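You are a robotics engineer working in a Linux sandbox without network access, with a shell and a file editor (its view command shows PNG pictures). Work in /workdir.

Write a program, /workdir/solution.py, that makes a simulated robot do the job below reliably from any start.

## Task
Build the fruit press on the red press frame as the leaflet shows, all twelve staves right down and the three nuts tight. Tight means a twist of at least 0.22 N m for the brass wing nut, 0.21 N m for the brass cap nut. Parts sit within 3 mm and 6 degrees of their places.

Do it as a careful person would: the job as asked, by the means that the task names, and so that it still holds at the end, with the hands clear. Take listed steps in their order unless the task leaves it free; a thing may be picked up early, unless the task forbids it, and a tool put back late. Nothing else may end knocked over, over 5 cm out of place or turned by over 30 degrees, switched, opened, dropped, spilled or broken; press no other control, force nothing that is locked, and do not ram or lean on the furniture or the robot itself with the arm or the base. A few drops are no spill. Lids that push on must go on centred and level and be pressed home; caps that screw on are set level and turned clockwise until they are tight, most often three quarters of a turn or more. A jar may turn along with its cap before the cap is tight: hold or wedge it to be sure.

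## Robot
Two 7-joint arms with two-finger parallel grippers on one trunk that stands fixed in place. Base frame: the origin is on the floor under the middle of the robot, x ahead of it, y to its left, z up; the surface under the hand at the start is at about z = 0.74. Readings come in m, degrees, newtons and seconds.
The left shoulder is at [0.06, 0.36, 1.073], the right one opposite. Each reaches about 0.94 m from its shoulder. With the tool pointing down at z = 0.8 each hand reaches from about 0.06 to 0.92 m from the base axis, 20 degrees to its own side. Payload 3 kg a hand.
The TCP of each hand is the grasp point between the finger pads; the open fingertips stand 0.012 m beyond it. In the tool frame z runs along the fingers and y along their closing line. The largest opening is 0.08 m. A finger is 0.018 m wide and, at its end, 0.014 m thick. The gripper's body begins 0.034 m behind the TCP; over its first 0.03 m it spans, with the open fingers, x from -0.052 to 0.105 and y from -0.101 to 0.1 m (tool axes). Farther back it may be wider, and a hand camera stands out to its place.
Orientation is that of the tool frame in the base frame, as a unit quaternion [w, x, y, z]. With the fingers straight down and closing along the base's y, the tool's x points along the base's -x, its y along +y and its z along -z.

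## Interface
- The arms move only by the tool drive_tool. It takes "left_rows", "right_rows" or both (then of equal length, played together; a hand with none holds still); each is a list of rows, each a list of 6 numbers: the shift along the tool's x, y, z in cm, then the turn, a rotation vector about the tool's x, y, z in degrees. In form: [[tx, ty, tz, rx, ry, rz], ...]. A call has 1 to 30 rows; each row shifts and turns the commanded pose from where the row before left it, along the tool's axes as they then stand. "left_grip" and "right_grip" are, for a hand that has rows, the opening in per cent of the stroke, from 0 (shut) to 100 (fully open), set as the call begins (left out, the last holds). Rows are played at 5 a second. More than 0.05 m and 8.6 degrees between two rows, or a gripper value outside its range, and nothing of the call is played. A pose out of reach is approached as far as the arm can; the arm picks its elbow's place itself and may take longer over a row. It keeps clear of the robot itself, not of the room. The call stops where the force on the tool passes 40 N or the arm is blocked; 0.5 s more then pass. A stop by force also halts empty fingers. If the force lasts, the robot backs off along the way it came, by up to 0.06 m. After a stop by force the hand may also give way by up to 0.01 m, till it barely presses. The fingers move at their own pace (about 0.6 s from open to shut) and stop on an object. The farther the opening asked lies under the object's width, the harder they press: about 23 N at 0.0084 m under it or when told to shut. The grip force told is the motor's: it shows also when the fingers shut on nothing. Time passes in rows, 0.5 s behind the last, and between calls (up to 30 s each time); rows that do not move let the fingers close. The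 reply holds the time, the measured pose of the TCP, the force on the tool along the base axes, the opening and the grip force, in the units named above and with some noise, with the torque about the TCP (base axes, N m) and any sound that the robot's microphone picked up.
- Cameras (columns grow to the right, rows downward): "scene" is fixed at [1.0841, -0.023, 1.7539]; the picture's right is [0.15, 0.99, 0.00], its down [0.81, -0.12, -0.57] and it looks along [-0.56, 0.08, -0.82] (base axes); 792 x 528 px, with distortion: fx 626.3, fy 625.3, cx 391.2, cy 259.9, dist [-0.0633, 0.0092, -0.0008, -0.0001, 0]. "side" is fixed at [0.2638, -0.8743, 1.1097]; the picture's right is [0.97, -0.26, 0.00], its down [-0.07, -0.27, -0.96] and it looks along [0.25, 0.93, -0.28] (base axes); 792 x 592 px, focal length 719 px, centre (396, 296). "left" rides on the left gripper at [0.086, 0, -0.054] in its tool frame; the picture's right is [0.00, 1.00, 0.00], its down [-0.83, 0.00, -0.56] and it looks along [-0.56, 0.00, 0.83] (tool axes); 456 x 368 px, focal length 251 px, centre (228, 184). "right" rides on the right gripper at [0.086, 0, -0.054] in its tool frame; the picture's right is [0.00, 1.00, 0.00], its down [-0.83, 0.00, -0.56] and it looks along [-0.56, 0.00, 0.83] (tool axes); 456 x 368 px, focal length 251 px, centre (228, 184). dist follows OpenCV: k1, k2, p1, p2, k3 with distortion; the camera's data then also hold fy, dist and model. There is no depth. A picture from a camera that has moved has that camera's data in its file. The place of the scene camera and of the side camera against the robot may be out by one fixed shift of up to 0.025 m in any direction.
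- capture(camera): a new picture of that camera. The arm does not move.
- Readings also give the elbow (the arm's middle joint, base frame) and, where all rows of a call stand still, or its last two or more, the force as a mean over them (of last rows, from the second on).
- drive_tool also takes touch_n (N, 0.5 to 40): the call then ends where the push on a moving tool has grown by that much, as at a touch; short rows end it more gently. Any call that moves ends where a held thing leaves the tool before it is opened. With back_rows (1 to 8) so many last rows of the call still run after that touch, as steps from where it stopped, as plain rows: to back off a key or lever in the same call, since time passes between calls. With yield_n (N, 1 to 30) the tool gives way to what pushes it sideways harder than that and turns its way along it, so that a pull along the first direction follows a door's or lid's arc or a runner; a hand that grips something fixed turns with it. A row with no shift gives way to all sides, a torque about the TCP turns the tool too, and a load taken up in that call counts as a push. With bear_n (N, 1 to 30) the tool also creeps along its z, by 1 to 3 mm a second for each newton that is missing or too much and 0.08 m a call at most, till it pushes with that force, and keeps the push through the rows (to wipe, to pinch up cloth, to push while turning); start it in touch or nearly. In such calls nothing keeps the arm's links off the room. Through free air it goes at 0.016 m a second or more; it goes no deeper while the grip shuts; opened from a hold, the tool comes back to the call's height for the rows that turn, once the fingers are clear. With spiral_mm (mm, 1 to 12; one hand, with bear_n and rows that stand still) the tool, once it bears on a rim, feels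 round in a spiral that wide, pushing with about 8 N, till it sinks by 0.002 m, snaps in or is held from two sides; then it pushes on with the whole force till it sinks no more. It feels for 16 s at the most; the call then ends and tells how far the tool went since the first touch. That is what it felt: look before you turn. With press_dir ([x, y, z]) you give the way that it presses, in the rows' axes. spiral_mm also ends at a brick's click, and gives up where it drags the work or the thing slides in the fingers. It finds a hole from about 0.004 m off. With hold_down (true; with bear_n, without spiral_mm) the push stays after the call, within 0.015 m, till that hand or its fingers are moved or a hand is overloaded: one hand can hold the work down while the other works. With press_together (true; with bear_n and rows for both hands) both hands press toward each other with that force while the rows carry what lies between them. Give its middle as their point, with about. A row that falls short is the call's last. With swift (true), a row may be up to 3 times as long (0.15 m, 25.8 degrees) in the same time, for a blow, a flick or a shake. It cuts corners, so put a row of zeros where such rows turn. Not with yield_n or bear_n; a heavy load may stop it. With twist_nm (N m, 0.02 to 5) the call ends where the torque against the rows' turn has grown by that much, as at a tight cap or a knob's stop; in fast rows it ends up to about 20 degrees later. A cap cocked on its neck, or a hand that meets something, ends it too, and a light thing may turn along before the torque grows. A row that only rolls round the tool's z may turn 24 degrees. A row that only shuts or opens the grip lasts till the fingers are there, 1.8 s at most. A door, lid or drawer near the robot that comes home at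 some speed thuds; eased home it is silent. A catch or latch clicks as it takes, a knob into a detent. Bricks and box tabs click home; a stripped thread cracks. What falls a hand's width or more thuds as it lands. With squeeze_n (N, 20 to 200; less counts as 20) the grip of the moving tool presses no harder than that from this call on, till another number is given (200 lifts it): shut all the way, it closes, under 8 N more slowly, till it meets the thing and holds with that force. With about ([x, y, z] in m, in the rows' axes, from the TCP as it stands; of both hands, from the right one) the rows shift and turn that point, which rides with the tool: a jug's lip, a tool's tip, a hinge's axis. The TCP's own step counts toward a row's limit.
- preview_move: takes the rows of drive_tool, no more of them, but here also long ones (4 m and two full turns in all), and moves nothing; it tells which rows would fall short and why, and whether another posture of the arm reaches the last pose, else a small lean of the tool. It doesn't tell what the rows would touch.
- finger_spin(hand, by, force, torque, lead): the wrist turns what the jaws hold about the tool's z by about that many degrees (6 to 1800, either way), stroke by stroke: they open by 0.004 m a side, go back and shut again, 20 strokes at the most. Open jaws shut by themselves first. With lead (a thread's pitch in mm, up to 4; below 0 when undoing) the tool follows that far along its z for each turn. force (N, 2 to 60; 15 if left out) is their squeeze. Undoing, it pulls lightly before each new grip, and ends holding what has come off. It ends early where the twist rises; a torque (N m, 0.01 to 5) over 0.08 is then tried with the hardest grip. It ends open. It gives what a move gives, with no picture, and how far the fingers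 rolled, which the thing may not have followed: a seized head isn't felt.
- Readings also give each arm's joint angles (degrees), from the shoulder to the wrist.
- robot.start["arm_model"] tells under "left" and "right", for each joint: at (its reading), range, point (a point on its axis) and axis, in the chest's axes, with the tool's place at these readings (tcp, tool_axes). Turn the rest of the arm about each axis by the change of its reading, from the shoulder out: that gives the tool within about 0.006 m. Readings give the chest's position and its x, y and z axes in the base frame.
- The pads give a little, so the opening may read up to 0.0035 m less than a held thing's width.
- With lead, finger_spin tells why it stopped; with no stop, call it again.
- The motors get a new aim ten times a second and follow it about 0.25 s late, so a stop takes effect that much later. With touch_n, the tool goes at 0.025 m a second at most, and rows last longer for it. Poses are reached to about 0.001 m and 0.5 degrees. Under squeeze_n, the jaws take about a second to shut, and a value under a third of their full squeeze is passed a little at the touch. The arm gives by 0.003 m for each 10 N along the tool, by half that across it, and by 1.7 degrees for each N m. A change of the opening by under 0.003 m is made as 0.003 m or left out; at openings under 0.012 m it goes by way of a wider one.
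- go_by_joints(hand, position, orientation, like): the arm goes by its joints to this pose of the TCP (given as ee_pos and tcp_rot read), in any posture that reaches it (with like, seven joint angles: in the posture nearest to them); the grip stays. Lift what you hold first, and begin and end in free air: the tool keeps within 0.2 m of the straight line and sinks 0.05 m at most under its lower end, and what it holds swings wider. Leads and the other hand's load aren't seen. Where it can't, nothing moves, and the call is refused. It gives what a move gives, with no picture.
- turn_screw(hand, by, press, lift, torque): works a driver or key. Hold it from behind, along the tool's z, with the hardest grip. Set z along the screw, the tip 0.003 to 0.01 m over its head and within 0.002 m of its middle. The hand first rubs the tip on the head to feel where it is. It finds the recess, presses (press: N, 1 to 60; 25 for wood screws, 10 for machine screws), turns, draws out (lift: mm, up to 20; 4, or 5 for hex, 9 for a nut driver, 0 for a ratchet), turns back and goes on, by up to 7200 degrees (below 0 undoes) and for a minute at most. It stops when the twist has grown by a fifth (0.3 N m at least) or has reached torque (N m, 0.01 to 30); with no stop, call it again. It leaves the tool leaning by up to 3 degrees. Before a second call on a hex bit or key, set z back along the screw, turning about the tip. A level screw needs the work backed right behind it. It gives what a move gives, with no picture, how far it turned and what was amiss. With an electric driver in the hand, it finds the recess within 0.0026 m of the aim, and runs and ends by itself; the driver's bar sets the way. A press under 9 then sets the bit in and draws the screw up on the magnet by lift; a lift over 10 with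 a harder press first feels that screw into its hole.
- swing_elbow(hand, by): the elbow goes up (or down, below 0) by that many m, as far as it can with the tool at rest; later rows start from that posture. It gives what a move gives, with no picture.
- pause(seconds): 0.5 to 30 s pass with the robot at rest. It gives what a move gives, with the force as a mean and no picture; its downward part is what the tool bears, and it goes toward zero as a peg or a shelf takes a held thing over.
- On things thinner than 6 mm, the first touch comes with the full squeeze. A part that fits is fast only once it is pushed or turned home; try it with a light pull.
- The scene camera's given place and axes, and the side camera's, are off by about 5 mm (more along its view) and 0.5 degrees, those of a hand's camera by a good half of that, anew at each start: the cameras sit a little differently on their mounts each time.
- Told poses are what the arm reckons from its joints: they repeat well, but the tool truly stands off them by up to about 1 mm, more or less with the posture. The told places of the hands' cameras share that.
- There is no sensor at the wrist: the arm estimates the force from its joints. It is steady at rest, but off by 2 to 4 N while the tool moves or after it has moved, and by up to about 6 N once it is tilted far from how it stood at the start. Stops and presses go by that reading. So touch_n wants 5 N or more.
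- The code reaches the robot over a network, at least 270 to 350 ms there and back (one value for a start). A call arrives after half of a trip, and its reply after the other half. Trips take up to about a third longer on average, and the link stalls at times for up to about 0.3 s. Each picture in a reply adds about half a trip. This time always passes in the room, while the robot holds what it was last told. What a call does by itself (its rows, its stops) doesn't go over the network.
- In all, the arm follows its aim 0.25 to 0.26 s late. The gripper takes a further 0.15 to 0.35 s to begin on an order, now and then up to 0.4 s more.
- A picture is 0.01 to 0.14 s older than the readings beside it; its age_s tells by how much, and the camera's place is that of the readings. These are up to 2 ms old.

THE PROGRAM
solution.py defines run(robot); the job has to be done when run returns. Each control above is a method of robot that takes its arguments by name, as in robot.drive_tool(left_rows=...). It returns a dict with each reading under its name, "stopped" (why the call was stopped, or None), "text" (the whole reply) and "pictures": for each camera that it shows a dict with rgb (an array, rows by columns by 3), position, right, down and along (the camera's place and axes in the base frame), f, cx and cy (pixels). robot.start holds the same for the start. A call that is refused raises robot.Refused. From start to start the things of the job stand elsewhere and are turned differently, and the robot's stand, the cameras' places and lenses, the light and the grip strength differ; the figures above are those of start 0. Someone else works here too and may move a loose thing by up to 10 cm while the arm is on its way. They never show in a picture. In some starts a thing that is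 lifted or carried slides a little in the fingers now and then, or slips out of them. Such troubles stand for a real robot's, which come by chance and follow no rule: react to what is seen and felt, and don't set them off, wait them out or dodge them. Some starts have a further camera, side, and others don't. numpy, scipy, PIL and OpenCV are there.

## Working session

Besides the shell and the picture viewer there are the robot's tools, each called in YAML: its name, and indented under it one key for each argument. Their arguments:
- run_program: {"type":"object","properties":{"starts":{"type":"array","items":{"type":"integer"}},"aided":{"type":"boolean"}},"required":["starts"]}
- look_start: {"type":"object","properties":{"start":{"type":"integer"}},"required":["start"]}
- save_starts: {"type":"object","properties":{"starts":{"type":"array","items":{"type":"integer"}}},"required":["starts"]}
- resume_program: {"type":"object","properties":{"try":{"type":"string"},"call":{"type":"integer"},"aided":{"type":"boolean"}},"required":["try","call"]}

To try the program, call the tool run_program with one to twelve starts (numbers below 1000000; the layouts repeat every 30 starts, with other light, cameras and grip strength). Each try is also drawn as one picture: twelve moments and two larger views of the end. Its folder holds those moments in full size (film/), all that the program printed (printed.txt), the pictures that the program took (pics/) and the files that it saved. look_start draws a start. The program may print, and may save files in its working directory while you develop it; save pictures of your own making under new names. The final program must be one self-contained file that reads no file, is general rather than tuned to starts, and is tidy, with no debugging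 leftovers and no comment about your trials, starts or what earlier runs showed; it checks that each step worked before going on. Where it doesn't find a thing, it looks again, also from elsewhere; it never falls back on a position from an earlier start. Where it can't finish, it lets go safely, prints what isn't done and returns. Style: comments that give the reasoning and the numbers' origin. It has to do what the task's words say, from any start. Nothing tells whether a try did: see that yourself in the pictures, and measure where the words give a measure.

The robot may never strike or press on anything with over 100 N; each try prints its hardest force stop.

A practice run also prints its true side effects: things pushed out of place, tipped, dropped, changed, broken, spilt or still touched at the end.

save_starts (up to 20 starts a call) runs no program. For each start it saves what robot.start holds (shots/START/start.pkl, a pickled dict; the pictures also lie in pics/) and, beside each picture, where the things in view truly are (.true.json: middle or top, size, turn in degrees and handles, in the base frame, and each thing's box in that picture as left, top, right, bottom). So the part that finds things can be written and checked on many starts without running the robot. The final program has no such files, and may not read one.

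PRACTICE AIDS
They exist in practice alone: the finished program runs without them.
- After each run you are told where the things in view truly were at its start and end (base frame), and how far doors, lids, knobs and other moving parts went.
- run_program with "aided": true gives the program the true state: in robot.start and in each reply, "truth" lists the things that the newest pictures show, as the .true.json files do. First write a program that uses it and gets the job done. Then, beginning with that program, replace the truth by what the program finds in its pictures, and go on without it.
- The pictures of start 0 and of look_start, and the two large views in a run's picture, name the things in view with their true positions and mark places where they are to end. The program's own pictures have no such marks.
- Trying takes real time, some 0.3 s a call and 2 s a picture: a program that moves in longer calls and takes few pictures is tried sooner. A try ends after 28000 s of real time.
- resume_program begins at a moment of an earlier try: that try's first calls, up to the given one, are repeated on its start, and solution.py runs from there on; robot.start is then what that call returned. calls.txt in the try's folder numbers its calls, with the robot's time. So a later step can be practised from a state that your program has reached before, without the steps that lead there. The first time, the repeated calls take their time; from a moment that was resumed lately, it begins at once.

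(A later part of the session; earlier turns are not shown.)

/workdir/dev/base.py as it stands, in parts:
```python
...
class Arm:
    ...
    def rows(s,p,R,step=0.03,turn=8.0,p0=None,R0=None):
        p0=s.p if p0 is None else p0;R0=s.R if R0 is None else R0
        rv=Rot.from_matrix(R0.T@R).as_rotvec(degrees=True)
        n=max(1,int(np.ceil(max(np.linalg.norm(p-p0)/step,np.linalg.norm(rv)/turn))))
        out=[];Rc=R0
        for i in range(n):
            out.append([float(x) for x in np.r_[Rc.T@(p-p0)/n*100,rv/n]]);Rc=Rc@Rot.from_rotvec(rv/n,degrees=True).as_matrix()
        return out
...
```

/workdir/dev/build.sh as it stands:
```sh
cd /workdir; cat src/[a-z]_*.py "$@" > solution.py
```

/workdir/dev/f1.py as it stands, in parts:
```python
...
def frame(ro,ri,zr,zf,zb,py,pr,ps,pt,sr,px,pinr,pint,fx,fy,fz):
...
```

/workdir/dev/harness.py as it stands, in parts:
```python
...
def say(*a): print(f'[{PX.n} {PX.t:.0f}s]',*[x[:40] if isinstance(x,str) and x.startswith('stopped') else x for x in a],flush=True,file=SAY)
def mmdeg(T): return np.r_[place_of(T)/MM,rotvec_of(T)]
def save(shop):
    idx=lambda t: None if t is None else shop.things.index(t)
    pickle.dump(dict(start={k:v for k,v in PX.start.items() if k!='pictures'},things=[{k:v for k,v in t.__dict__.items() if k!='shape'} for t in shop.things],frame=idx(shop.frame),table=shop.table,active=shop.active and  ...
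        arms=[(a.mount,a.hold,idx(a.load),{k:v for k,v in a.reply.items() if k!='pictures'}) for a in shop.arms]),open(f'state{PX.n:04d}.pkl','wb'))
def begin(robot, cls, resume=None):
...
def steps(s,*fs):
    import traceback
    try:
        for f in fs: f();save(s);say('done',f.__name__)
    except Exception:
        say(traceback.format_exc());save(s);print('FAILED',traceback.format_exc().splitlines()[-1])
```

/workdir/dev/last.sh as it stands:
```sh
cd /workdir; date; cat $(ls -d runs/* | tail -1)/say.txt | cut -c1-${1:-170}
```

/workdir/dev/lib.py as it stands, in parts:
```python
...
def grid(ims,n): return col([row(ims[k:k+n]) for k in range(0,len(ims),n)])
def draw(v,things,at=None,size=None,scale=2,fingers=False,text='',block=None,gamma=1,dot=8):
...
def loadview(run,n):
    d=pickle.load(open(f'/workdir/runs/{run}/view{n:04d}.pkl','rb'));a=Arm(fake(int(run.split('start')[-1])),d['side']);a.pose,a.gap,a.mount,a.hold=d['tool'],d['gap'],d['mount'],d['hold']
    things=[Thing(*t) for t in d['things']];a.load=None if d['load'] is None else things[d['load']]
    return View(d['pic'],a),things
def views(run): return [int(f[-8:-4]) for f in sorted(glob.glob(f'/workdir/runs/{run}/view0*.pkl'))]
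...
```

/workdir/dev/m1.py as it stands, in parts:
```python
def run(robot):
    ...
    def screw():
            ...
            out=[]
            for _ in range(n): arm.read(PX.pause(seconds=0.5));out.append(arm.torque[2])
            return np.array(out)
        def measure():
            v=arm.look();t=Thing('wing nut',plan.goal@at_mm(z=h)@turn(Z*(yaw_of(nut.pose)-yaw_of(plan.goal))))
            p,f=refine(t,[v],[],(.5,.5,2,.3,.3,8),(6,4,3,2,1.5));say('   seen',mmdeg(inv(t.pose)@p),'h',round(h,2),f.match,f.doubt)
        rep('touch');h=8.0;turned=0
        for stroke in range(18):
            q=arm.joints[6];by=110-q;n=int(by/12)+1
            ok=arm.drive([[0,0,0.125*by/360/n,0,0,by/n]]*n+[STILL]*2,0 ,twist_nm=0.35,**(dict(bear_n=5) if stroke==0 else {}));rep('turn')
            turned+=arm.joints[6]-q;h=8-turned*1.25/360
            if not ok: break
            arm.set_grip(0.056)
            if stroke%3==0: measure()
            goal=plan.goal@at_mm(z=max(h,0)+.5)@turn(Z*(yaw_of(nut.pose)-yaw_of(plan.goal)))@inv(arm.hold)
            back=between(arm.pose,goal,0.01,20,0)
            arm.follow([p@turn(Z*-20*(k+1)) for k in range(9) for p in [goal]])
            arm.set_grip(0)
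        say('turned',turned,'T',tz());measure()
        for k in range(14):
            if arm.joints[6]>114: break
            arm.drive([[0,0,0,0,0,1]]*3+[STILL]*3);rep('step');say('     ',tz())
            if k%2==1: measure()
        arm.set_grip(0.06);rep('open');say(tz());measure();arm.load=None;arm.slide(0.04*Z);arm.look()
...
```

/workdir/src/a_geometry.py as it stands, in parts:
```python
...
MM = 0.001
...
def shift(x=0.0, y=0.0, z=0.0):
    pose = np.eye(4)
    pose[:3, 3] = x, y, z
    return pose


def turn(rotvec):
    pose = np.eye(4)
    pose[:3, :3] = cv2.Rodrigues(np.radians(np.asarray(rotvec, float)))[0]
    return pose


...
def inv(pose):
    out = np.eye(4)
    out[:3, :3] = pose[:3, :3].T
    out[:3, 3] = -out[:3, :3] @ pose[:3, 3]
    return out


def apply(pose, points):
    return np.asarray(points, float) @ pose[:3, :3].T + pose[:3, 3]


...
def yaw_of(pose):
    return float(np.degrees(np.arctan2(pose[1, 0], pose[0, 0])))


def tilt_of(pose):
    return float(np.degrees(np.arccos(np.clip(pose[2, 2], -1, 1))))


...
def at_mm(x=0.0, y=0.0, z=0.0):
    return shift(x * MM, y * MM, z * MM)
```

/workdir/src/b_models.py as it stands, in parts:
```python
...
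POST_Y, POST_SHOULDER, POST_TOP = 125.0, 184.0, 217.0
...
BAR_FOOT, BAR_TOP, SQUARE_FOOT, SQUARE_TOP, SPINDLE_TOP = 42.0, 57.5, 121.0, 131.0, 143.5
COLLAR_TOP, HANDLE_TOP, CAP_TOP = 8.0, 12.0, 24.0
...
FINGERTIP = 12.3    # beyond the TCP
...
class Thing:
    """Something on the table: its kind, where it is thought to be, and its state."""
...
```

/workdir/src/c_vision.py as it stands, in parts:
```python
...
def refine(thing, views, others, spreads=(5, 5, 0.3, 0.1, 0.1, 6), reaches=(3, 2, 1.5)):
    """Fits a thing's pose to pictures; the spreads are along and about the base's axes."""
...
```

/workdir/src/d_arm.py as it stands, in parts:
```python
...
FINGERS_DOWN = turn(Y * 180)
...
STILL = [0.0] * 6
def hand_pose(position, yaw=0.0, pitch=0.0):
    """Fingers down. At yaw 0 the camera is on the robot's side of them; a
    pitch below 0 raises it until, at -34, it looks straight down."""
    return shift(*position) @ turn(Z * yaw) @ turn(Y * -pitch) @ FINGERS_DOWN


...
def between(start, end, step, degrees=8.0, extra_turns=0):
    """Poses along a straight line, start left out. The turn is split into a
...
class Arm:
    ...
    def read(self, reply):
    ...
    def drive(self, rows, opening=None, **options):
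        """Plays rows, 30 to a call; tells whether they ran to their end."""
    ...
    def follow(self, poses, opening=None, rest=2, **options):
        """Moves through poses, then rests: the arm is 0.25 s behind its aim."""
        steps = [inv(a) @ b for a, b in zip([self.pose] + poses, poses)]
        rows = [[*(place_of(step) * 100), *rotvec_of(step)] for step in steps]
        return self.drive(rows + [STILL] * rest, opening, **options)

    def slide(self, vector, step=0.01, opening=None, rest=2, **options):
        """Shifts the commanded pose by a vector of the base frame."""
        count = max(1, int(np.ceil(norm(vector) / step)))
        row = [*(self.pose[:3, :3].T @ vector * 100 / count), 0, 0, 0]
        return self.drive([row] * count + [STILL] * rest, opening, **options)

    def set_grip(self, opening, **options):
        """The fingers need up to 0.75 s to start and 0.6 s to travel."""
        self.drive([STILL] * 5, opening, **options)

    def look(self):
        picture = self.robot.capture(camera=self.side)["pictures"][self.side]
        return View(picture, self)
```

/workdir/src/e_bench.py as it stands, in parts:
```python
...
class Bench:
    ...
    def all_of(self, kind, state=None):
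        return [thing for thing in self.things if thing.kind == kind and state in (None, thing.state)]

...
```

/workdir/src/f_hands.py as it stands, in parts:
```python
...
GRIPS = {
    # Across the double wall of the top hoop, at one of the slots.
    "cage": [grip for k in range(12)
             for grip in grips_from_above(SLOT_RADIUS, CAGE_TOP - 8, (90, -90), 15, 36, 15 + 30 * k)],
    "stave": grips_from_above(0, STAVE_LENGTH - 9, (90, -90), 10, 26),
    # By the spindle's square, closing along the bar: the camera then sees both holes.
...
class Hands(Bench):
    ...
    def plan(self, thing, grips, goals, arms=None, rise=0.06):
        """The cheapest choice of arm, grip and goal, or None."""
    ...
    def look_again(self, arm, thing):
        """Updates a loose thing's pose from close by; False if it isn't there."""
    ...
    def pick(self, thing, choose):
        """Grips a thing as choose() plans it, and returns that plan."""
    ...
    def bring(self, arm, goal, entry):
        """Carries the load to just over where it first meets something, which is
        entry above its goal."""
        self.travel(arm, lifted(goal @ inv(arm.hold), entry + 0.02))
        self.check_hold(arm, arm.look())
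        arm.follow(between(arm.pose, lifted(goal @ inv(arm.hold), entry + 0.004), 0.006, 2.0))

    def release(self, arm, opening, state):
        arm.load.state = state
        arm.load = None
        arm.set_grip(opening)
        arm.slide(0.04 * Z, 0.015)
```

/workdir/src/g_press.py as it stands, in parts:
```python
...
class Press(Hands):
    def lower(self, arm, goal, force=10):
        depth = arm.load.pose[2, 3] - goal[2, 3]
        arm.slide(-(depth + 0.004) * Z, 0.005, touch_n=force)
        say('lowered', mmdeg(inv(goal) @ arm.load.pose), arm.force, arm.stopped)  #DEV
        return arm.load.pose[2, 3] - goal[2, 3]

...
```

resume_program:
  try: "012_start10"
  call: 240

```text
start 10: the program ran to its end; ended at 646 s after 13 calls; force stops 0; side effects: none; picture: runs/015_start10/film.png
truly, at the start (base frame, m): black hoop cage middle [0.544, 0.38, 0.784], turned 71.0 degrees; beech stave middle [0.36, 0.215, 0.804], turned -90.0 degrees; beech stave middle [0.406, 0.215, 0.804], turned -90.0 degrees; beech stave middle [0.452, 0.215, 0.804], turned -90.0 degrees; beech stave middle [0.498, 0.215, 0.804], turned -90.0 degrees; beech stave middle [0.544, 0.215, 0.804], turned -90.0 degrees; beech stave middle [0.59, 0.215, 0.804], turned -90.0 degrees; beech stave middle [0.36, -0.215, 0.804], turned -90.0 degrees; beech stave middle [0.406, -0.215, 0.804], turned -90.0 degrees; beech stave middle [0.452, -0.215, 0.804], turned -90.0 degrees; beech stave middle [0.498, -0.215, 0.804], turned -90.0 degrees; beech stave middle [0.544, -0.215, 0.804], turned -90.0 degrees; beech stave middle [0.59, -0.215, 0.804], turned -90.0 degrees; press head middle [0.409, -0.314, 0.812], turned -3.0 degrees; steel collar middle [0.352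, 0.077, 0.744], turned 64.0 degrees; steel collar middle [0.29, 0.236, 0.744], turned -179.0 degrees
truly, at the end (base frame, m): black hoop cage middle [0.5, 0.0, 0.829], turned 90.0 degrees; beech stave middle [0.453, 0.047, 0.845], turned -135.0 degrees; beech stave middle [0.483, 0.063, 0.845], turned -165.0 degrees; beech stave middle [0.547, 0.046, 0.845], turned 135.0 degrees; beech stave middle [0.564, 0.016, 0.845], turned -75.0 degrees; beech stave middle [0.564, -0.018, 0.845], turned -105.0 degrees; beech stave middle [0.453, -0.047, 0.845], turned -45.0 degrees; beech stave middle [0.483, -0.064, 0.845], turned -15.0 degrees; beech stave middle [0.517, -0.064, 0.845], turned -165.0 degrees; beech stave middle [0.546, -0.047, 0.845], turned 45.0 degrees; beech stave middle [0.437, -0.017, 0.845], turned -75.0 degrees; beech stave middle [0.437, 0.017, 0.845], turned -105.0 degrees; press head middle [0.5, 0.0, 0.954], turned 90.0 degrees; steel collar middle [0.501, -0.125, 0.944], turned 4.0 degrees; steel collar middle [0.5, 0.125, 0.944], turned 152.0 degrees; black cross handle middle [0.348, 0.366, 0.746], turned 85.0 degrees
FAILED Refused: row 1 steps farther than a row can; nothing moved
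```

```bash
cd /workdir; sh dev/last.sh 150; grep -v '| \[\]' $(ls -d runs/* | tail -1)/log.txt | cut -c1-500 | tail -5
```

```text
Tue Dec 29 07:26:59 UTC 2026
[240 0s] pick wing nut right price 1.57 yaw 92 -> 90
[242 623s] look_again wing nut moved [ 0.52 -0.42  0.04 -0.04  0.    0.3 ] e0.58 c0.78
[245 630s] grasp [ 0.28 -0.36  0.49  0.13  0.25  0.08] gap 0.0162 [-1.1  0.2  2.5]
[247 634s] hold wing nut [-0.28 -0.19  0.2   0.75 -1.26 -0.61] sd [0.34 0.03 0.23 0.22 0.48 0.1 ] match 0.74 n 129 gap 0.0162
[249 638s] lowered [-0.97  0.35  8.14  0.49  0.1   0.05] [-2.4 -0.8  2.2] stopped in row 4 (right hand): the force
[249 638s] touch [-0.97  0.35  8.14] -90.0 q7 -60.0 F [-2.4 -0.8  2.2] T 0.35 gap 0.0159  row 4 (right hand): the force on the tool changed
[250 642s] turn [1.84 0.74 7.58] 100.1 q7 110.0 F [ 2.9 -1.   4.1] T 0.13 gap 0.0159 None
[252 645s]    seen [-0.84 -0.43 -0.22  0.   -0.21  6.19] h 7.41 0.7700699241247341 [0.04 0.24 0.14 0.22 0.16 0.1 ]
[253 645s] Traceback (most recent call last):
  File "solution.py", line 1426, in steps
    for f in fs: f();save(s);say('done',f.__name__)
                 ~^^
  File "solution.py", line 1456, in screw
    arm.follow([p@turn(Z*-20*(k+1)) for k in range(9) for p in [goal]])
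    ~~~~~~~~~~^^^^^^^^^^^^^^^^^^^^^^^^^^^^^^^^^^^^^^^^^^^^^^^^^^^^^^^^^
  File "solution.py", line 951, in follow
    return self.drive(rows + [STILL] * rest, opening, **options)
           ~~~~~~~~~~^^^^^^^^^^^^^^^^^^^^^^^^^^^^^^^^^^^^^^^^^^^
  File "solution.py", line 942, in drive
    self.read(self.robot.drive_tool(**{self.side + "_rows": part}, **options))
              ~~~~~~~~~~~~~~~~~~~~~^^^^^^^^^^^^^^^^^^^^^^^^^^^^^^^^^^^^^^^^^^
  File "solution.py", line 1395, in g
    s.n+=1; r=f(**k); s.t=r.get('time',s.t)
              ~^^^^^
           ~~~~~~~~~~~~^^
Refused: row 1 steps farther than a row can; nothing moved
```

```bash
cd /workdir; python3 - <<'E'
s=open('dev/m1.py').read()
a=s.index("            goal=plan.goal@at_mm(z=max");b=s.index("            arm.set_grip(0)\n")
s=s[:a]+"""            arm.drive([[0,0,0,0,0,-20]]*9+[STILL]*2)
            goal=hand_pose(apply(seat,(0,0,(max(h,0)+FINGERTIP+2)*MM)),yaw_of(arm.pose@FINGERS_DOWN))
            arm.follow(between(arm.pose,goal,0.01))
"""+s[b:]
s=s.replace("[0,0,0.125*by/360/n,0,0,by/n]]*n","[0,0,0.125*by/360/n,0,0,by/n]]*n").replace("n=int(by/12)+1","n=int(by/8.5)+1")
open('dev/m1.py','w').write(s)
E
sh dev/build.sh dev/harness.py dev/m1.py
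```

```text
(no output)
```

resume_program:
  try: "012_start10"
  call: 240

```text
start 10: the program ran to its end; ended at 804 s after 94 calls; force stops 0; side effects: none; picture: runs/016_start10/film.png
truly, at the start (base frame, m): black hoop cage middle [0.544, 0.38, 0.784], turned 71.0 degrees; beech stave middle [0.36, 0.215, 0.804], turned -90.0 degrees; beech stave middle [0.406, 0.215, 0.804], turned -90.0 degrees; beech stave middle [0.452, 0.215, 0.804], turned -90.0 degrees; beech stave middle [0.498, 0.215, 0.804], turned -90.0 degrees; beech stave middle [0.544, 0.215, 0.804], turned -90.0 degrees; beech stave middle [0.59, 0.215, 0.804], turned -90.0 degrees; beech stave middle [0.36, -0.215, 0.804], turned -90.0 degrees; beech stave middle [0.406, -0.215, 0.804], turned -90.0 degrees; beech stave middle [0.452, -0.215, 0.804], turned -90.0 degrees; beech stave middle [0.498, -0.215, 0.804], turned -90.0 degrees; beech stave middle [0.544, -0.215, 0.804], turned -90.0 degrees; beech stave middle [0.59, -0.215, 0.804], turned -90.0 degrees; press head middle [0.409, -0.314, 0.812], turned -3.0 degrees; steel collar middle [0.352, 0.077, 0.744], turned 64.0 degrees; steel collar middle [0.29, 0.236, 0.744], turned -179.0 degrees
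truly, at the end (base frame, m): black hoop cage middle [0.5, 0.0, 0.829], turned 90.0 degrees; beech stave middle [0.453, 0.047, 0.845], turned -135.0 degrees; beech stave middle [0.483, 0.063, 0.845], turned -165.0 degrees; beech stave middle [0.547, 0.046, 0.845], turned 135.0 degrees; beech stave middle [0.564, 0.016, 0.845], turned -75.0 degrees; beech stave middle [0.564, -0.018, 0.845], turned -105.0 degrees; beech stave middle [0.453, -0.047, 0.845], turned -45.0 degrees; beech stave middle [0.483, -0.064, 0.845], turned -15.0 degrees; beech stave middle [0.517, -0.064, 0.845], turned -165.0 degrees; beech stave middle [0.546, -0.047, 0.845], turned 45.0 degrees; beech stave middle [0.437, -0.017, 0.845], turned -75.0 degrees; beech stave middle [0.437, 0.017, 0.845], turned -105.0 degrees; press head middle [0.5, 0.0, 0.954], turned 90.0 degrees; steel collar middle [0.501, -0.125, 0.944], turned 4.0 degrees; steel collar middle [0.5, 0.125, 0.944], turned 152.0 degrees; black cross handle middle [0.348, 0.366, 0.746], turned 85.0 degrees
```

```bash
cd /workdir; sh dev/last.sh 130 | tail -n +7; grep -v '| \[\]' $(ls -d runs/* | tail -1)/log.txt | cut -c1-500 | tail -5
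```

```text
[249 638s] touch [-0.22  0.24  8.34] -90.2 q7 -60.4 F [-2.5 -0.3  1.6] T 0.41 gap 0.0162  row 3 (right hand): the force on the too
[250 644s] turn [0.86 0.52 7.66] 99.3 q7 110.1 F [ 1.5 -1.4  3.6] T 0.18 gap 0.0162 None
[252 646s]    seen [-1.37 -0.45 -0.52 -0.06 -0.1   0.99] h 7.41 0.7130107001979952 [0.04 0.23 0.14 0.25 0.16 0.1 ]
[256 659s] turn [0.66 0.35 7.65] 98.3 q7 110.0 F [ 3.7 -1.4 -2. ] T -0.09 gap 0.0159 None
[261 674s] turn [1.08 0.72 7.86] 98.5 q7 110.5 F [ 1.8 -2.6  1.8] T 0.11 gap 0.0162 None
[266 689s] turn [0.34 0.47 6.95] 98.5 q7 110.0 F [1.6 4.  0.2] T 0.07 gap 0.0162 None
[268 692s]    seen [-1.24 -0.17 -0.56 -0.02  0.01  0.57] h 5.53 0.7325967304099629 [0.04 0.25 0.16 0.25 0.16 0.1 ]
[272 706s] turn [0.82 0.58 5.65] 99.1 q7 109.9 F [1.1 1.  1. ] T 0.23 gap 0.0162 None
[277 725s] turn [0.83 0.75 6.05] 118.0 q7 90.8 F [0.3 0.  0.5] T 0.15 gap 0.0162  row 21 (right hand): the torque grew by the amou
[281 730s] turned 1053.0 T [0.15 0.15 0.15 0.15]
[282 730s]    seen [-0.07 -0.35  0.53  0.04  0.07 -0.86] h 4.34 0.5973084853659446 [0.15 0.28 0.21 0.25 0.24 0.11]
[283 733s] step [0.75 0.73 5.95] 115.3 q7 93.6 F [-0.2  0.4 -0.1] T 0.12 gap 0.0162 None
[287 738s]       [0.12 0.11 0.11 0.11]
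[288 740s] step [0.77 0.7  5.95] 112.1 q7 96.7 F [-0.5  0.5  1. ] T -0.09 gap 0.0162 None
[292 746s]       [-0.1  -0.09 -0.1  -0.1 ]
[293 746s]    seen [-0.04 -0.32  0.25  0.04  0.02 -0.57] h 4.34 0.6046986555633856 [0.12 0.29 0.2  0.25 0.22 0.11]
[294 748s] step [0.78 0.67 5.95] 109.2 q7 99.7 F [-0.3 -0.6  1.2] T 0.04 gap 0.0162 None
[298 754s]       [0.05 0.04 0.04 0.04]
[299 756s] step [0.79 0.65 5.95] 106.2 q7 102.7 F [-1.1 -0.2  0.8] T 0.1 gap 0.0162 None
[303 761s]       [0.09 0.09 0.09 0.09]
[304 761s]    seen [ 0.04 -0.31  0.31  0.01 -0.14 -0.27] h 4.34 0.6343299620285203 [0.09 0.3  0.21 0.25 0.21 0.11]
[305 764s] step [0.83 0.6  5.95] 103.0 q7 105.9 F [-0.1 -0.7  1.1] T -0.05 gap 0.0162 None
[309 769s]       [-0.05 -0.05 -0.05 -0.04]
[310 771s] step [0.84 0.57 5.95] 100.3 q7 108.6 F [-0.4 -0.6  0.5] T 0.08 gap 0.0162 None
[314 777s]       [0.08 0.08 0.08 0.08]
[315 777s]    seen [ 0.05 -0.38  0.3   0.41 -0.09 -0.24] h 4.34 0.6583106339230993 [0.06 0.29 0.21 0.26 0.2  0.1 ]
[316 779s] step [0.85 0.54 5.95] 97.1 q7 111.7 F [-0.7  0.5  0.2] T 0.19 gap 0.0162 None
[320 785s]       [0.19 0.18 0.18 0.18]
[321 787s] step [0.85 0.51 5.95] 94.1 q7 114.8 F [-0.5  0.4  1.7] T 0.14 gap 0.0162 None
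[325 792s]       [0.14 0.14 0.13 0.13]
[326 792s]    seen [-0.18 -0.35  0.06 -0.14 -0.07 -0.02] h 4.34 0.6947975074998842 [0.03 0.29 0.2  0.26 0.19 0.11]
[327 795s] open [0.85 0.51 5.95] 94.1 q7 114.8 F [-0.5  0.4  1.5] T 0.12 gap 0.06 None
[331 800s] [0.11 0.12 0.11 0.11]
[332 800s]    seen [-0.75 -0.32 -0.26 -0.22 -0.04  0.48] h 4.34 0.7485052812916435 [0.03 0.24 0.16 0.26 0.16 0.1 ]
[334 803s] done screw
```

```bash
cd /workdir
cat > dev/m1.py <<'E'
def run(robot):
    s=begin(robot,Press,('012_start10',240))
    def screw():
        nut=[n for n in s.all_of('wing nut') if tilt_of(n.pose)<30][0]
        seat=s.frame.pose@at_mm(0,-POST_Y,POST_SHOULDER+BAR_TOP-BAR_FOOT+COLLAR_TOP)
        plan=s.pick(nut,lambda:s.plan(nut,GRIPS['wing nut'],[seat@turn(Z*y) for y in (-90,)],[s.arms[1]]))
        arm=plan.arm
        s.bring(arm,plan.goal,0.0095)
        s.lower(arm,plan.goal)
        def rep(w): say(w,mmdeg(inv(plan.goal)@nut.pose)[:3],'q7',arm.joints[6],'F',arm.force,'T',arm.torque[2],'gap',arm.gap,arm.stopped and arm.stopped[10:60])
        def measure():
            v=arm.look();t=Thing('wing nut',plan.goal@at_mm(z=max(h,0))@turn(Z*(yaw_of(nut.pose)-yaw_of(plan.goal))))
            p,f=refine(t,[v],[],(.5,.5,2,.3,.3,15),(8,6,4,3,2,1.5));say('   seen',mmdeg(inv(t.pose)@p),'h',round(h,2),round(f.match,2))
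        def regrip():
            arm.drive([STILL]*4+[[0,0,0,0,0,-20]]*9+[STILL]*2,0.056)
            goal=hand_pose(apply(seat,(0,0,(max(h,0)+FINGERTIP+2)*MM)),yaw_of(arm.pose@FINGERS_DOWN))
            arm.follow(between(arm.pose,goal,0.01))
            arm.set_grip(0)
        rep('touch');h=7.5;turned=0
        for stroke in range(18):
            q=arm.joints[6];by=110-q;n=int(by/20)+1
            if stroke==0: arm.drive([[0,0,0,0,0,by/20]]*20+[STILL]*2,0,bear_n=5)
            else: arm.drive([[0,0,0,0,0,by/n]]*n+[STILL]*2,twist_nm=0.6)
            turned+=arm.joints[6]-q;h=7.5-turned*1.25/360;rep(f'turn {h:.2f}')
            regrip()
            if h<1.3: break
        measure();save(s);high=0
        for k in range(80):
            if arm.joints[6]>105: regrip();measure()
            q=arm.joints[6];by=4 if high else 15
            arm.drive([[0,0,0,0,0,by/3]]*3+[STILL]*2);turned+=arm.joints[6]-q;h=7.5-turned*1.25/360;rep(f'step {h:.2f}')
            if arm.torque[2]>0.33 or high: high+=1;measure()
            if high>16: break
        arm.set_grip(0.06);rep('open');measure();arm.load=None;arm.slide(0.04*Z);arm.look()
    steps(s,screw)
E
sh dev/build.sh dev/harness.py dev/m1.py
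```

```text
(no output)
```

resume_program:
  try: "012_start10"
  call: 240

```text
start 10: the program ran to its end; ended at 878 s after 123 calls; force stops 0; side effects: none; picture: runs/017_start10/film.png
truly, at the start (base frame, m): black hoop cage middle [0.544, 0.38, 0.784], turned 71.0 degrees; beech stave middle [0.36, 0.215, 0.804], turned -90.0 degrees; beech stave middle [0.406, 0.215, 0.804], turned -90.0 degrees; beech stave middle [0.452, 0.215, 0.804], turned -90.0 degrees; beech stave middle [0.498, 0.215, 0.804], turned -90.0 degrees; beech stave middle [0.544, 0.215, 0.804], turned -90.0 degrees; beech stave middle [0.59, 0.215, 0.804], turned -90.0 degrees; beech stave middle [0.36, -0.215, 0.804], turned -90.0 degrees; beech stave middle [0.406, -0.215, 0.804], turned -90.0 degrees; beech stave middle [0.452, -0.215, 0.804], turned -90.0 degrees; beech stave middle [0.498, -0.215, 0.804], turned -90.0 degrees; beech stave middle [0.544, -0.215, 0.804], turned -90.0 degrees; beech stave middle [0.59, -0.215, 0.804], turned -90.0 degrees; press head middle [0.409, -0.314, 0.812], turned -3.0 degrees; steel collar middle [0.352, 0.077, 0.744], turned 64.0 degrees; steel collar middle [0.29, 0.236, 0.744], turned -179.0 degrees
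truly, at the end (base frame, m): black hoop cage middle [0.5, 0.0, 0.829], turned 90.0 degrees; beech stave middle [0.453, 0.047, 0.845], turned -135.0 degrees; beech stave middle [0.483, 0.063, 0.845], turned -165.0 degrees; beech stave middle [0.564, 0.016, 0.845], turned -75.0 degrees; beech stave middle [0.564, -0.018, 0.845], turned -105.0 degrees; beech stave middle [0.453, -0.047, 0.845], turned -45.0 degrees; beech stave middle [0.483, -0.064, 0.845], turned -15.0 degrees; beech stave middle [0.517, -0.064, 0.845], turned -165.0 degrees; beech stave middle [0.546, -0.047, 0.845], turned 45.0 degrees; beech stave middle [0.437, -0.017, 0.845], turned -75.0 degrees; beech stave middle [0.437, 0.017, 0.845], turned -105.0 degrees; press head middle [0.5, 0.0, 0.954], turned 90.0 degrees; steel collar middle [0.501, -0.125, 0.944], turned 3.0 degrees; steel collar middle [0.5, 0.125, 0.944], turned 152.0 degrees; black cross handle middle [0.348, 0.366, 0.746], turned 85.0 degrees; brass wing nut middle [0.311, -0.015, 0.748], turned -149.0 degrees
```

```bash
cd /workdir; sh dev/last.sh 110 | tail -n +7; grep -v '| \[\]' $(ls -d runs/* | tail -1)/log.txt | cut -c1-500 | tail -5
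```

```text
[249 638s] touch [-0.17  0.28  8.1 ] q7 -60.0 F [-2.  -0.7  1.7] T 0.41 gap 0.0162  row 4 (right hand): the fo
[250 644s] turn 6.91 [1.14 0.65 7.47] q7 110.5 F [-2.1  2.2  4.3] T 0.19 gap 0.0162 None
[254 655s] turn 6.28 [1.76 0.73 7.04] q7 110.2 F [ 2.8 -2.5 -0.6] T 0.18 gap 0.0162 None
[258 667s] turn 5.65 [0.89 0.58 6.13] q7 110.1 F [1.1 1.3 0.7] T 0.2 gap 0.0162 None
[262 678s] turn 5.02 [2.03 0.77 5.83] q7 110.6 F [ 4.1 -2.1 -0.2] T 0.11 gap 0.0162 None
[266 690s] turn 4.40 [1.83 0.72 5.23] q7 110.3 F [ 2.8 -0.7 -0.3] T 0.19 gap 0.0162 None
[270 701s] turn 3.77 [1.55 0.75 4.83] q7 109.8 F [ 3.1  0.  -0.1] T 0.15 gap 0.0162 None
[274 714s] turn 3.15 [1.79 0.85 3.74] q7 110.1 F [ 1.5 -0.8 -2.8] T 0.04 gap 0.0162 None
[278 727s] turn 2.52 [1.71 0.89 2.94] q7 110.3 F [-1.   0.2 -1.5] T 0.11 gap 0.0162 None
[282 739s] turn 1.90 [1.59 0.71 3.24] q7 109.8 F [ 3.7  0.4 -0.1] T 0.13 gap 0.0162 None
[286 752s] turn 1.28 [1.5  0.86 1.83] q7 109.6 F [5.  0.1 1.2] T 0.03 gap 0.0162 None
[290 761s]    seen [0.07 0.44 0.7  0.2  0.05 0.07] h 1.28 0.72
[291 764s] step 1.22 [-1.83  0.61  2.52] q7 -55.3 F [ 0.3  0.  -0.9] T -0.09 gap 0.0162 None
[292 766s] step 1.17 [-1.49  0.99  2.52] q7 -40.2 F [ 3.2 -0.3 -1.2] T 0.27 gap 0.0162 None
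[293 767s] step 1.12 [-1.25  1.48  2.42] q7 -25.0 F [ 1.7  0.2 -0.1] T 0.1 gap 0.0162 None
[294 769s] step 1.07 [-0.9   1.8   2.42] q7 -9.8 F [ 3.  -0.6  0.2] T -0.04 gap 0.0162 None
[295 771s] step 1.02 [-0.44  2.17  2.32] q7 4.9 F [ 2.  -0.9 -0.4] T 0.1 gap 0.0162 None
[296 773s] step 0.96 [-0.07  2.18  2.33] q7 20.2 F [1.6 0.7 0.3] T 0.16 gap 0.0162 None
[297 775s] step 0.91 [0.42 2.22 2.23] q7 34.9 F [ 0.2 -0.7  0.3] T 0.29 gap 0.0162 None
[298 776s] step 0.86 [0.9  2.18 2.23] q7 49.8 F [ 1.3  0.2 -0.1] T 0.03 gap 0.0162 None
[299 778s] step 0.81 [1.33 2.17 1.93] q7 65.1 F [ 0.4 -1.8  1.5] T 0.01 gap 0.0162 None
[300 780s] step 0.75 [1.78 1.79 1.93] q7 80.0 F [-0.6 -2.7  0.4] T 0.11 gap 0.0162 None
[301 782s] step 0.70 [2.08 1.38 1.84] q7 95.0 F [ 1.2 -3.   1.1] T 0.19 gap 0.0162 None
[302 784s] step 0.65 [2.28 0.89 1.84] q7 110.1 F [ 1.2 -4.2  0.7] T 0.11 gap 0.0162 None
[306 793s]    seen [ 0.15  0.32  0.82  0.34 -0.    0.61] h 0.65 0.7
[307 795s] step 0.60 [-0.79  0.41  1.42] q7 -55.2 F [1.6 0.2 1.1] T 0.07 gap 0.0162 None
[308 797s] step 0.55 [-0.8   0.72  1.33] q7 -40.2 F [1.4 0.9 0.8] T 0.13 gap 0.0162 None
[309 799s] step 0.49 [-0.68  0.99  1.33] q7 -25.0 F [-1.1  0.9  0.9] T 0.0 gap 0.0162 None
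[310 801s] step 0.44 [-0.5   1.22  1.23] q7 -9.9 F [-0.9  0.5 -0.3] T 0.05 gap 0.0162 None
[311 802s] step 0.39 [-0.27  1.39  1.23] q7 4.8 F [-1.2  1.1  1.1] T 0.09 gap 0.0162 None
[312 804s] step 0.34 [0.03 1.51 1.13] q7 19.8 F [-0.1  0.2  1.8] T 0.16 gap 0.0162 None
[313 806s] step 0.29 [0.29 1.57 1.13] q7 34.7 F [-1.8  0.5  0. ] T 0.24 gap 0.0162 None
[314 809s] step 0.23 [0.61 1.5  1.03] q7 49.9 F [-0.3  1.2 -0.3] T 0.18 gap 0.0162 None
[315 811s] step 0.18 [0.83 1.4  1.03] q7 64.8 F [-0.7 -0.1 -2.4] T 0.2 gap 0.0162 None
[316 812s] step 0.13 [1.08 1.23 0.93] q7 80.1 F [-0.4  0.3 -3.9] T 0.11 gap 0.0162 None
[317 814s] step 0.08 [1.26 1.   0.93] q7 95.2 F [-0.6  0.6 -1.5] T 0.25 gap 0.0162 None
[318 816s] step 0.03 [1.14 0.82 0.53] q7 109.9 F [ 0.1  0.1 -1.6] T -0.02 gap 0.0162 None
[322 825s]    seen [ 0.44  0.21  0.78 -0.11  0.06  0.45] h 0.03 0.7
[323 828s] step -0.02 [-1.44  0.49  0.62] q7 -55.5 F [ 3.4  0.5 -0.9] T 0.23 gap 0.0159 None
[324 829s] step -0.08 [-1.01  0.74  0.63] q7 -40.3 F [ 3.9 -0.4  0.7] T 0.0 gap 0.0153 None
[325 831s] step -0.13 [-1.13  1.29  0.63] q7 -25.9 F [ 3.7 -2.   1.4] T 0.23 gap 0.015 None
[326 833s] step -0.18 [-0.66  1.35  0.63] q7 -11.0 F [ 3.1 -1.9 -1.2] T 0.43 gap 0.0156 None
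[327 833s]    seen [ 0.17 -0.34  0.94  0.18 -0.07  2.83] h -0.18 0.25
[328 836s] step -0.19 [-0.59  1.37  0.63] q7 -7.3 F [ 2.  -1.2  0.9] T 0.38 gap 0.0156 None
[329 836s]    seen [-0.24  0.2   0.59  0.05  0.01  0.62] h -0.19 0.3
[330 838s] step -0.21 [-0.45  1.36  0.63] q7 -3.5 F [ 2.2 -0.4  2.4] T 0.54 gap 0.0159 None
[331 838s]    seen [ 0.27 -0.41  1.29  0.12  0.04  2.75] h -0.21 0.29
[332 840s] step -0.22 [-0.38  1.4   0.63] q7 0.7 F [ 3.8 -0.9  0.6] T 0.75 gap 0.0159 None
[333 840s]    seen [0.1  0.08 0.94 0.11 0.07 1.22] h -0.22 0.33
[334 843s] step -0.23 [-0.33  1.41  0.63] q7 4.4 F [ 3.2 -0.1  1. ] T 0.77 gap 0.0159 None
[335 843s]    seen [ 0.12 -0.19  1.04  0.19 -0.01  3.3 ] h -0.23 0.24
[336 845s] step -0.25 [-0.24  1.47  0.63] q7 8.3 F [ 5.1  0.8 -0.1] T 0.77 gap 0.0162 None
[337 845s]    seen [-0.15  0.07  0.79  0.08  0.05  1.63] h -0.25 0.31
[338 848s] step -0.26 [-0.17  1.48  0.63] q7 12.1 F [ 3.3 -2.1 -0.2] T 0.75 gap 0.0162 None
[339 848s]    seen [-0.07  0.15  0.81  0.11  0.04  1.68] h -0.26 0.35
[340 850s] step -0.27 [-0.1   1.54  0.63] q7 16.2 F [ 1.4 -2.7  3.3] T 0.9 gap 0.0165 None
[341 850s]    seen [-0.04 -0.93  0.23  0.24 -0.02  4.42] h -0.27 0.23
[342 852s] step -0.29 [-0.03  1.53  0.63] q7 19.9 F [ 1.8 -2.4  2.1] T 1.09 gap 0.0165 None
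[343 852s]    seen [-0.3   0.08  0.63  0.06 -0.01  1.59] h -0.29 0.39
[344 855s] step -0.30 [0.02 1.49 0.63] q7 23.4 F [ 2.8 -2.1  2. ] T 1.2 gap 0.0165 None
[345 855s]    seen [-0.4   0.29  0.56  0.01  0.04  0.98] h -0.3 0.38
[346 857s] step -0.31 [0.23 1.46 0.63] q7 27.8 F [ 4.3 -4.1 -0.6] T 1.09 gap 0.0168 None
[347 857s]    seen [-0.3   0.3   0.61 -0.06  0.05  1.16] h -0.31 0.4
[348 860s] step -0.33 [0.27 1.47 0.63] q7 31.3 F [ 5.8 -1.9 -0.9] T 1.31 gap 0.0171 None
[349 860s]    seen [0.16 0.05 1.1  0.23 0.1  2.11] h -0.33 0.31
[350 862s] step -0.34 [0.35 1.32 0.63] q7 35.0 F [ 6.4 -0.9 -1.4] T 1.31 gap 0.0174 None
[351 862s]    seen [ 0.01 -0.2   1.13  0.3   0.06  3.57] h -0.34 0.3
[352 865s] step -0.35 [0.55 1.27 0.63] q7 39.0 F [ 5.7 -3.6 -1.6] T 1.44 gap 0.0177 None
[353 865s]    seen [-0.35  0.47  0.63 -0.03  0.07  1.02] h -0.35 0.33
[354 867s] step -0.37 [0.63 1.29 0.64] q7 43.0 F [ 6.6 -4.4 -0.5] T 1.46 gap 0.0183 None
[355 867s]    seen [-0.52  0.33  0.53  0.06  0.06  2.08] h -0.37 0.36
[356 869s] step -0.38 [0.68 1.15 0.64] q7 46.9 F [ 3.9 -2.5 -0.1] T 1.66 gap 0.0189 None
[357 869s]    seen [-0.07 -0.1   0.89  0.09 -0.03  3.35] h -0.38 0.32
[358 872s] step -0.39 [0.69 1.16 0.64] q7 50.9 F [ 5.  -1.7 -0.5] T 1.61 gap 0.0195 None
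[359 872s]    seen [-0.44  0.18  0.69 -0.05  0.15 -0.89] h -0.39 0.31
[360 875s] open [0.77 0.93 0.64] q7 51.3 F [ 2.6 -0.9 -0.2] T 0.11 gap 0.06 None
[361 875s]    seen [-1.3   0.23  0.31  0.3   0.08  3.15] h -0.39 0.42
[363 878s] done screw
```

```bash
cd /workdir; cat > dev/zoom.py <<'E'
"""zoom.py run cols scale w h zoff n..."""
exec(open('/workdir/dev/lib.py').read())
run=os.path.basename(glob.glob('/workdir/runs/'+sys.argv[1]+'*')[0]);ims=[]
for n in (list(map(int,sys.argv[7:])) or views(run)):
    v,T=loadview(run,n);ims.append(draw(v,[],at=apply(v.tool,(0,0,float(sys.argv[6])*MM)),size=(int(sys.argv[4]),int(sys.argv[5])),scale=float(sys.argv[3]),text=str(n)))
cv2.imwrite('/workdir/v/s.png',grid(ims,int(sys.argv[2])))
E
python3 dev/zoom.py 017 5 2 150 130 8 322 327 331 335 339 343 349 353 359 361; ls runs/017*/state*
```

```text
runs/017_start10/state0290.pkl
runs/017_start10/state0363.pkl
```

View /workdir/v/s.png

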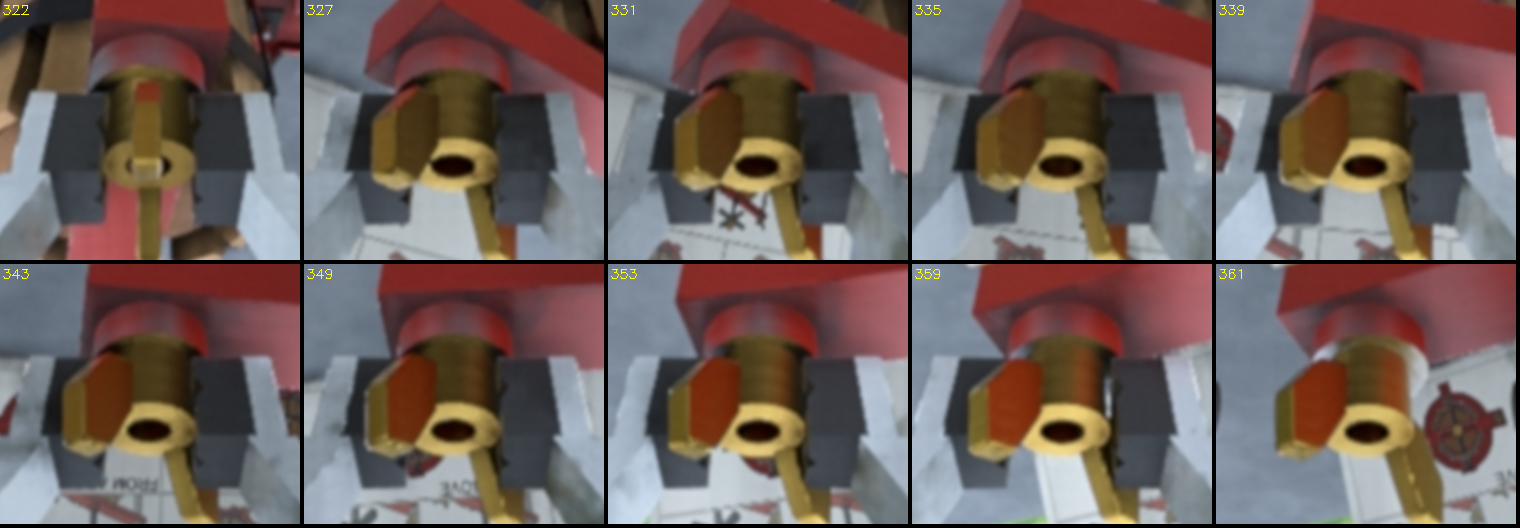

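```bash
cd /workdir
cat > dev/m1.py <<'E'
def run(robot):
    s=begin(robot,Press,('012_start10',240))
    head,=s.all_of('head')
    def rep(w,arm,goal,t): say(w,mmdeg(inv(goal)@t.pose),'q7',arm.joints[6],'F',arm.force,'T',arm.torque[2],'gap',arm.gap,arm.stopped and arm.stopped[10:160])
    def handle():
        t,=s.all_of('handle')
        goals=[head.pose@at_mm(z=SQUARE_FOOT)@turn(Z*y) for y in (0,90,180,270)]
        plan=s.pick(t,lambda:s.plan(t,GRIPS['handle'],goals));arm=plan.arm
        s.bring(arm,plan.goal,0.0225);arm.look()
        if s.lower(arm,plan.goal)>0.002:
            arm.look();arm.drive([STILL]*3,bear_n=8,spiral_mm=3);rep('spiral',arm,plan.goal,t)
        s.release(arm,0.056,'built in');s.look_again(arm,t);rep('handle',arm,plan.goal,t)
    def cap():
        t,=s.all_of('cap nut')
        goals=[head.pose@at_mm(z=SQUARE_FOOT+HANDLE_TOP)@turn(Z*y) for y in range(0,360,30)]
        plan=s.pick(t,lambda:s.plan(t,GRIPS['cap nut'],goals));arm=plan.arm
        s.bring(arm,plan.goal,0.0105);arm.look()
        s.lower(arm,plan.goal);arm.look()
        by=100-arm.joints[6];arm.drive([[0,0,0,0,0,by/25]]*25+[STILL]*2,0,bear_n=5);rep('first',arm,plan.goal,t);save(s)
        for k in range(4):
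            arm.read(PX.finger_spin(hand=arm.side,by=1080,lead=1.25,torque=0.4,force=20));rep('spin',arm,plan.goal,t);arm.look()
            say([l for l in arm.reply['text'].split('\n') if not l.startswith(('left','right','chest'))],[k for k in arm.reply if not k.startswith(('left','right'))])
        arm.load=None;arm.slide(0.04*Z);arm.look()
    steps(s,handle,cap)
E
sh dev/build.sh dev/harness.py dev/m1.py
```

```text
(no output)
```

resume_program:
  try: "012_start10"
  call: 240

```text
start 10: the program ran to its end; ended at 883 s after 38 calls; force stops 0; side effects: none; picture: runs/018_start10/film.png
truly, at the start (base frame, m): black hoop cage middle [0.544, 0.38, 0.784], turned 71.0 degrees; beech stave middle [0.36, 0.215, 0.804], turned -90.0 degrees; beech stave middle [0.406, 0.215, 0.804], turned -90.0 degrees; beech stave middle [0.452, 0.215, 0.804], turned -90.0 degrees; beech stave middle [0.498, 0.215, 0.804], turned -90.0 degrees; beech stave middle [0.544, 0.215, 0.804], turned -90.0 degrees; beech stave middle [0.59, 0.215, 0.804], turned -90.0 degrees; beech stave middle [0.36, -0.215, 0.804], turned -90.0 degrees; beech stave middle [0.406, -0.215, 0.804], turned -90.0 degrees; beech stave middle [0.452, -0.215, 0.804], turned -90.0 degrees; beech stave middle [0.498, -0.215, 0.804], turned -90.0 degrees; beech stave middle [0.544, -0.215, 0.804], turned -90.0 degrees; beech stave middle [0.59, -0.215, 0.804], turned -90.0 degrees; press head middle [0.409, -0.314, 0.812], turned -3.0 degrees; steel collar middle [0.352, 0.077, 0.744], turned 64.0 degrees; steel collar middle [0.29, 0.236, 0.744], turned -179.0 degrees
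truly, at the end (base frame, m): black hoop cage middle [0.5, 0.0, 0.829], turned 90.0 degrees; beech stave middle [0.453, 0.047, 0.845], turned -135.0 degrees; beech stave middle [0.483, 0.063, 0.845], turned -165.0 degrees; beech stave middle [0.517, 0.063, 0.845], turned -15.0 degrees; beech stave middle [0.547, 0.046, 0.845], turned 135.0 degrees; beech stave middle [0.564, 0.016, 0.845], turned -75.0 degrees; beech stave middle [0.564, -0.018, 0.845], turned -105.0 degrees; beech stave middle [0.453, -0.047, 0.845], turned -45.0 degrees; beech stave middle [0.483, -0.064, 0.845], turned -15.0 degrees; beech stave middle [0.517, -0.064, 0.845], turned -165.0 degrees; beech stave middle [0.546, -0.047, 0.845], turned 45.0 degrees; beech stave middle [0.437, -0.017, 0.845], turned -75.0 degrees; beech stave middle [0.437, 0.017, 0.845], turned -105.0 degrees; press head middle [0.5, 0.001, 0.954], turned 90.0 degrees; steel collar middle [0.5, -0.125, 0.944], turned 3.0 degrees; steel collar middle [0.5, 0.125, 0.944], turned 151.0 degrees
```

```bash
cd /workdir; sh dev/last.sh 500; python3 dev/zoom.py 018 4 1.7 220 200 20
```

```text
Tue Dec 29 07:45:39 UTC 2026
[240 0s] pick handle right price 1.17 yaw 131 -> 45
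[243 629s] look_again handle moved [-2.15 -1.   -0.1  -0.03  0.02 -0.02] e0.49 c0.70
[246 636s] grasp [ 0.3  -0.13  0.04 -0.18 -0.16 -0.2 ] gap 0.0387 [0.8 0.3 0.8]
[248 643s] hold handle [ 0.44 -0.13 -0.46 -0.03  0.17  0.09] sd [0.26 0.04 0.16 0.22 0.06 0.2 ] match 0.73 n 159 gap 0.0387
[251 648s] lowered [-0.26  0.17  1.95 -0.03  0.02  0.06] [-0.5 -0.7  1.9] stopped in row 8 (right hand): the force
[254 652s] look_again handle moved [ 0.86  1.14 -0.65 -0.09  0.08  0.01] e0.67 c0.67
[254 652s] handle [ 0.6   1.31  1.29 -0.12  0.1   0.07] q7 -5.3 F [ 0.2 -0.2 -1.9] T 0.13 gap 0.0558 None
[254 652s] done handle
[254 652s] pick cap nut right price 0.44 yaw 8 -> 90
[256 659s] look_again cap nut moved [-0.25 -1.16 -0.01 -0.01 -0.01  6.92] e0.73 c0.83
[256 659s] pick cap nut right price 0.43 yaw 15 -> 90
[258 661s] look_again cap nut moved [-0.37  0.05  0.28 -0.03 -0.02 -0.21] e0.74 c0.83
[261 668s] grasp [-0.44 -0.15  0.65 -0.05  0.02 -0.31] gap 0.0267 [-1.1 -0.6  2.3]
[263 675s] hold cap nut [ 0.73 -0.11 -0.8   0.4  -1.71 -0.77] sd [0.19 0.07 0.12 0.24 0.19 1.15] match 0.77 n 76 gap 0.0267
[266 679s] lowered [-0.58 -0.62  9.51 -0.01  0.05  0.09] [ 0.7 -0.1 -0.3] stopped in row 4 (right hand): the force
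[268 686s] first [  -0.02   -0.19    8.89   -4.23    1.18 -148.5 ] q7 99.5 F [-1.4 -1.2  4.4] T 0.27 gap 0.0267 None
[269 748s] spin [   1.22    2.13    7.78   -3.8     0.74 -148.87] q7 100.5 F [ 0.  -1.   0.4] T 0.25 gap 0.042 None
[270 748s] ['time: 747.7', 'fingers rolled: 900.0', 'strokes: 6'] ['stopped', 'text', 'time', 'chest position', 'chest axes', 'fingers rolled', 'strokes', 'pictures']
[271 813s] spin [   0.24    2.96    6.19   -3.53    0.87 -139.59] q7 91.0 F [-1.5  0.8 -0.6] T 0.18 gap 0.042 None
[272 813s] ['time: 812.7', 'fingers rolled: 890.0', 'strokes: 6'] ['stopped', 'text', 'time', 'chest position', 'chest axes', 'fingers rolled', 'strokes', 'pictures']
[273 850s] spin [ -2.72   2.4    6.31  -0.07  -0.27 -17.82] q7 -30.5 F [-2.2 -0.4  0.3] T 0.19 gap 0.0414 at the wrist rose to the torque asked for
[274 850s] ['time: 849.5', 'fingers rolled: 235.0', 'strokes: 4', 'stopped: the twist at the wrist rose to the torque asked for'] ['stopped', 'text', 'time', 'chest position', 'chest axes', 'fingers rolled', 'strokes', 'pictures']
[275 880s] spin [ 2.71 -4.58  7.98  1.5  -0.6  25.46] q7 -73.1 F [0.3 0.1 0.4] T 0.05 gap 0.0414 at the wrist rose to the torque asked for
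[276 880s] ['time: 879.5', 'fingers rolled: 134.0', 'strokes: 4', 'stopped: the twist at the wrist rose to the torque asked for'] ['stopped', 'text', 'time', 'chest position', 'chest axes', 'fingers rolled', 'strokes', 'pictures']
[278 882s] done cap
```

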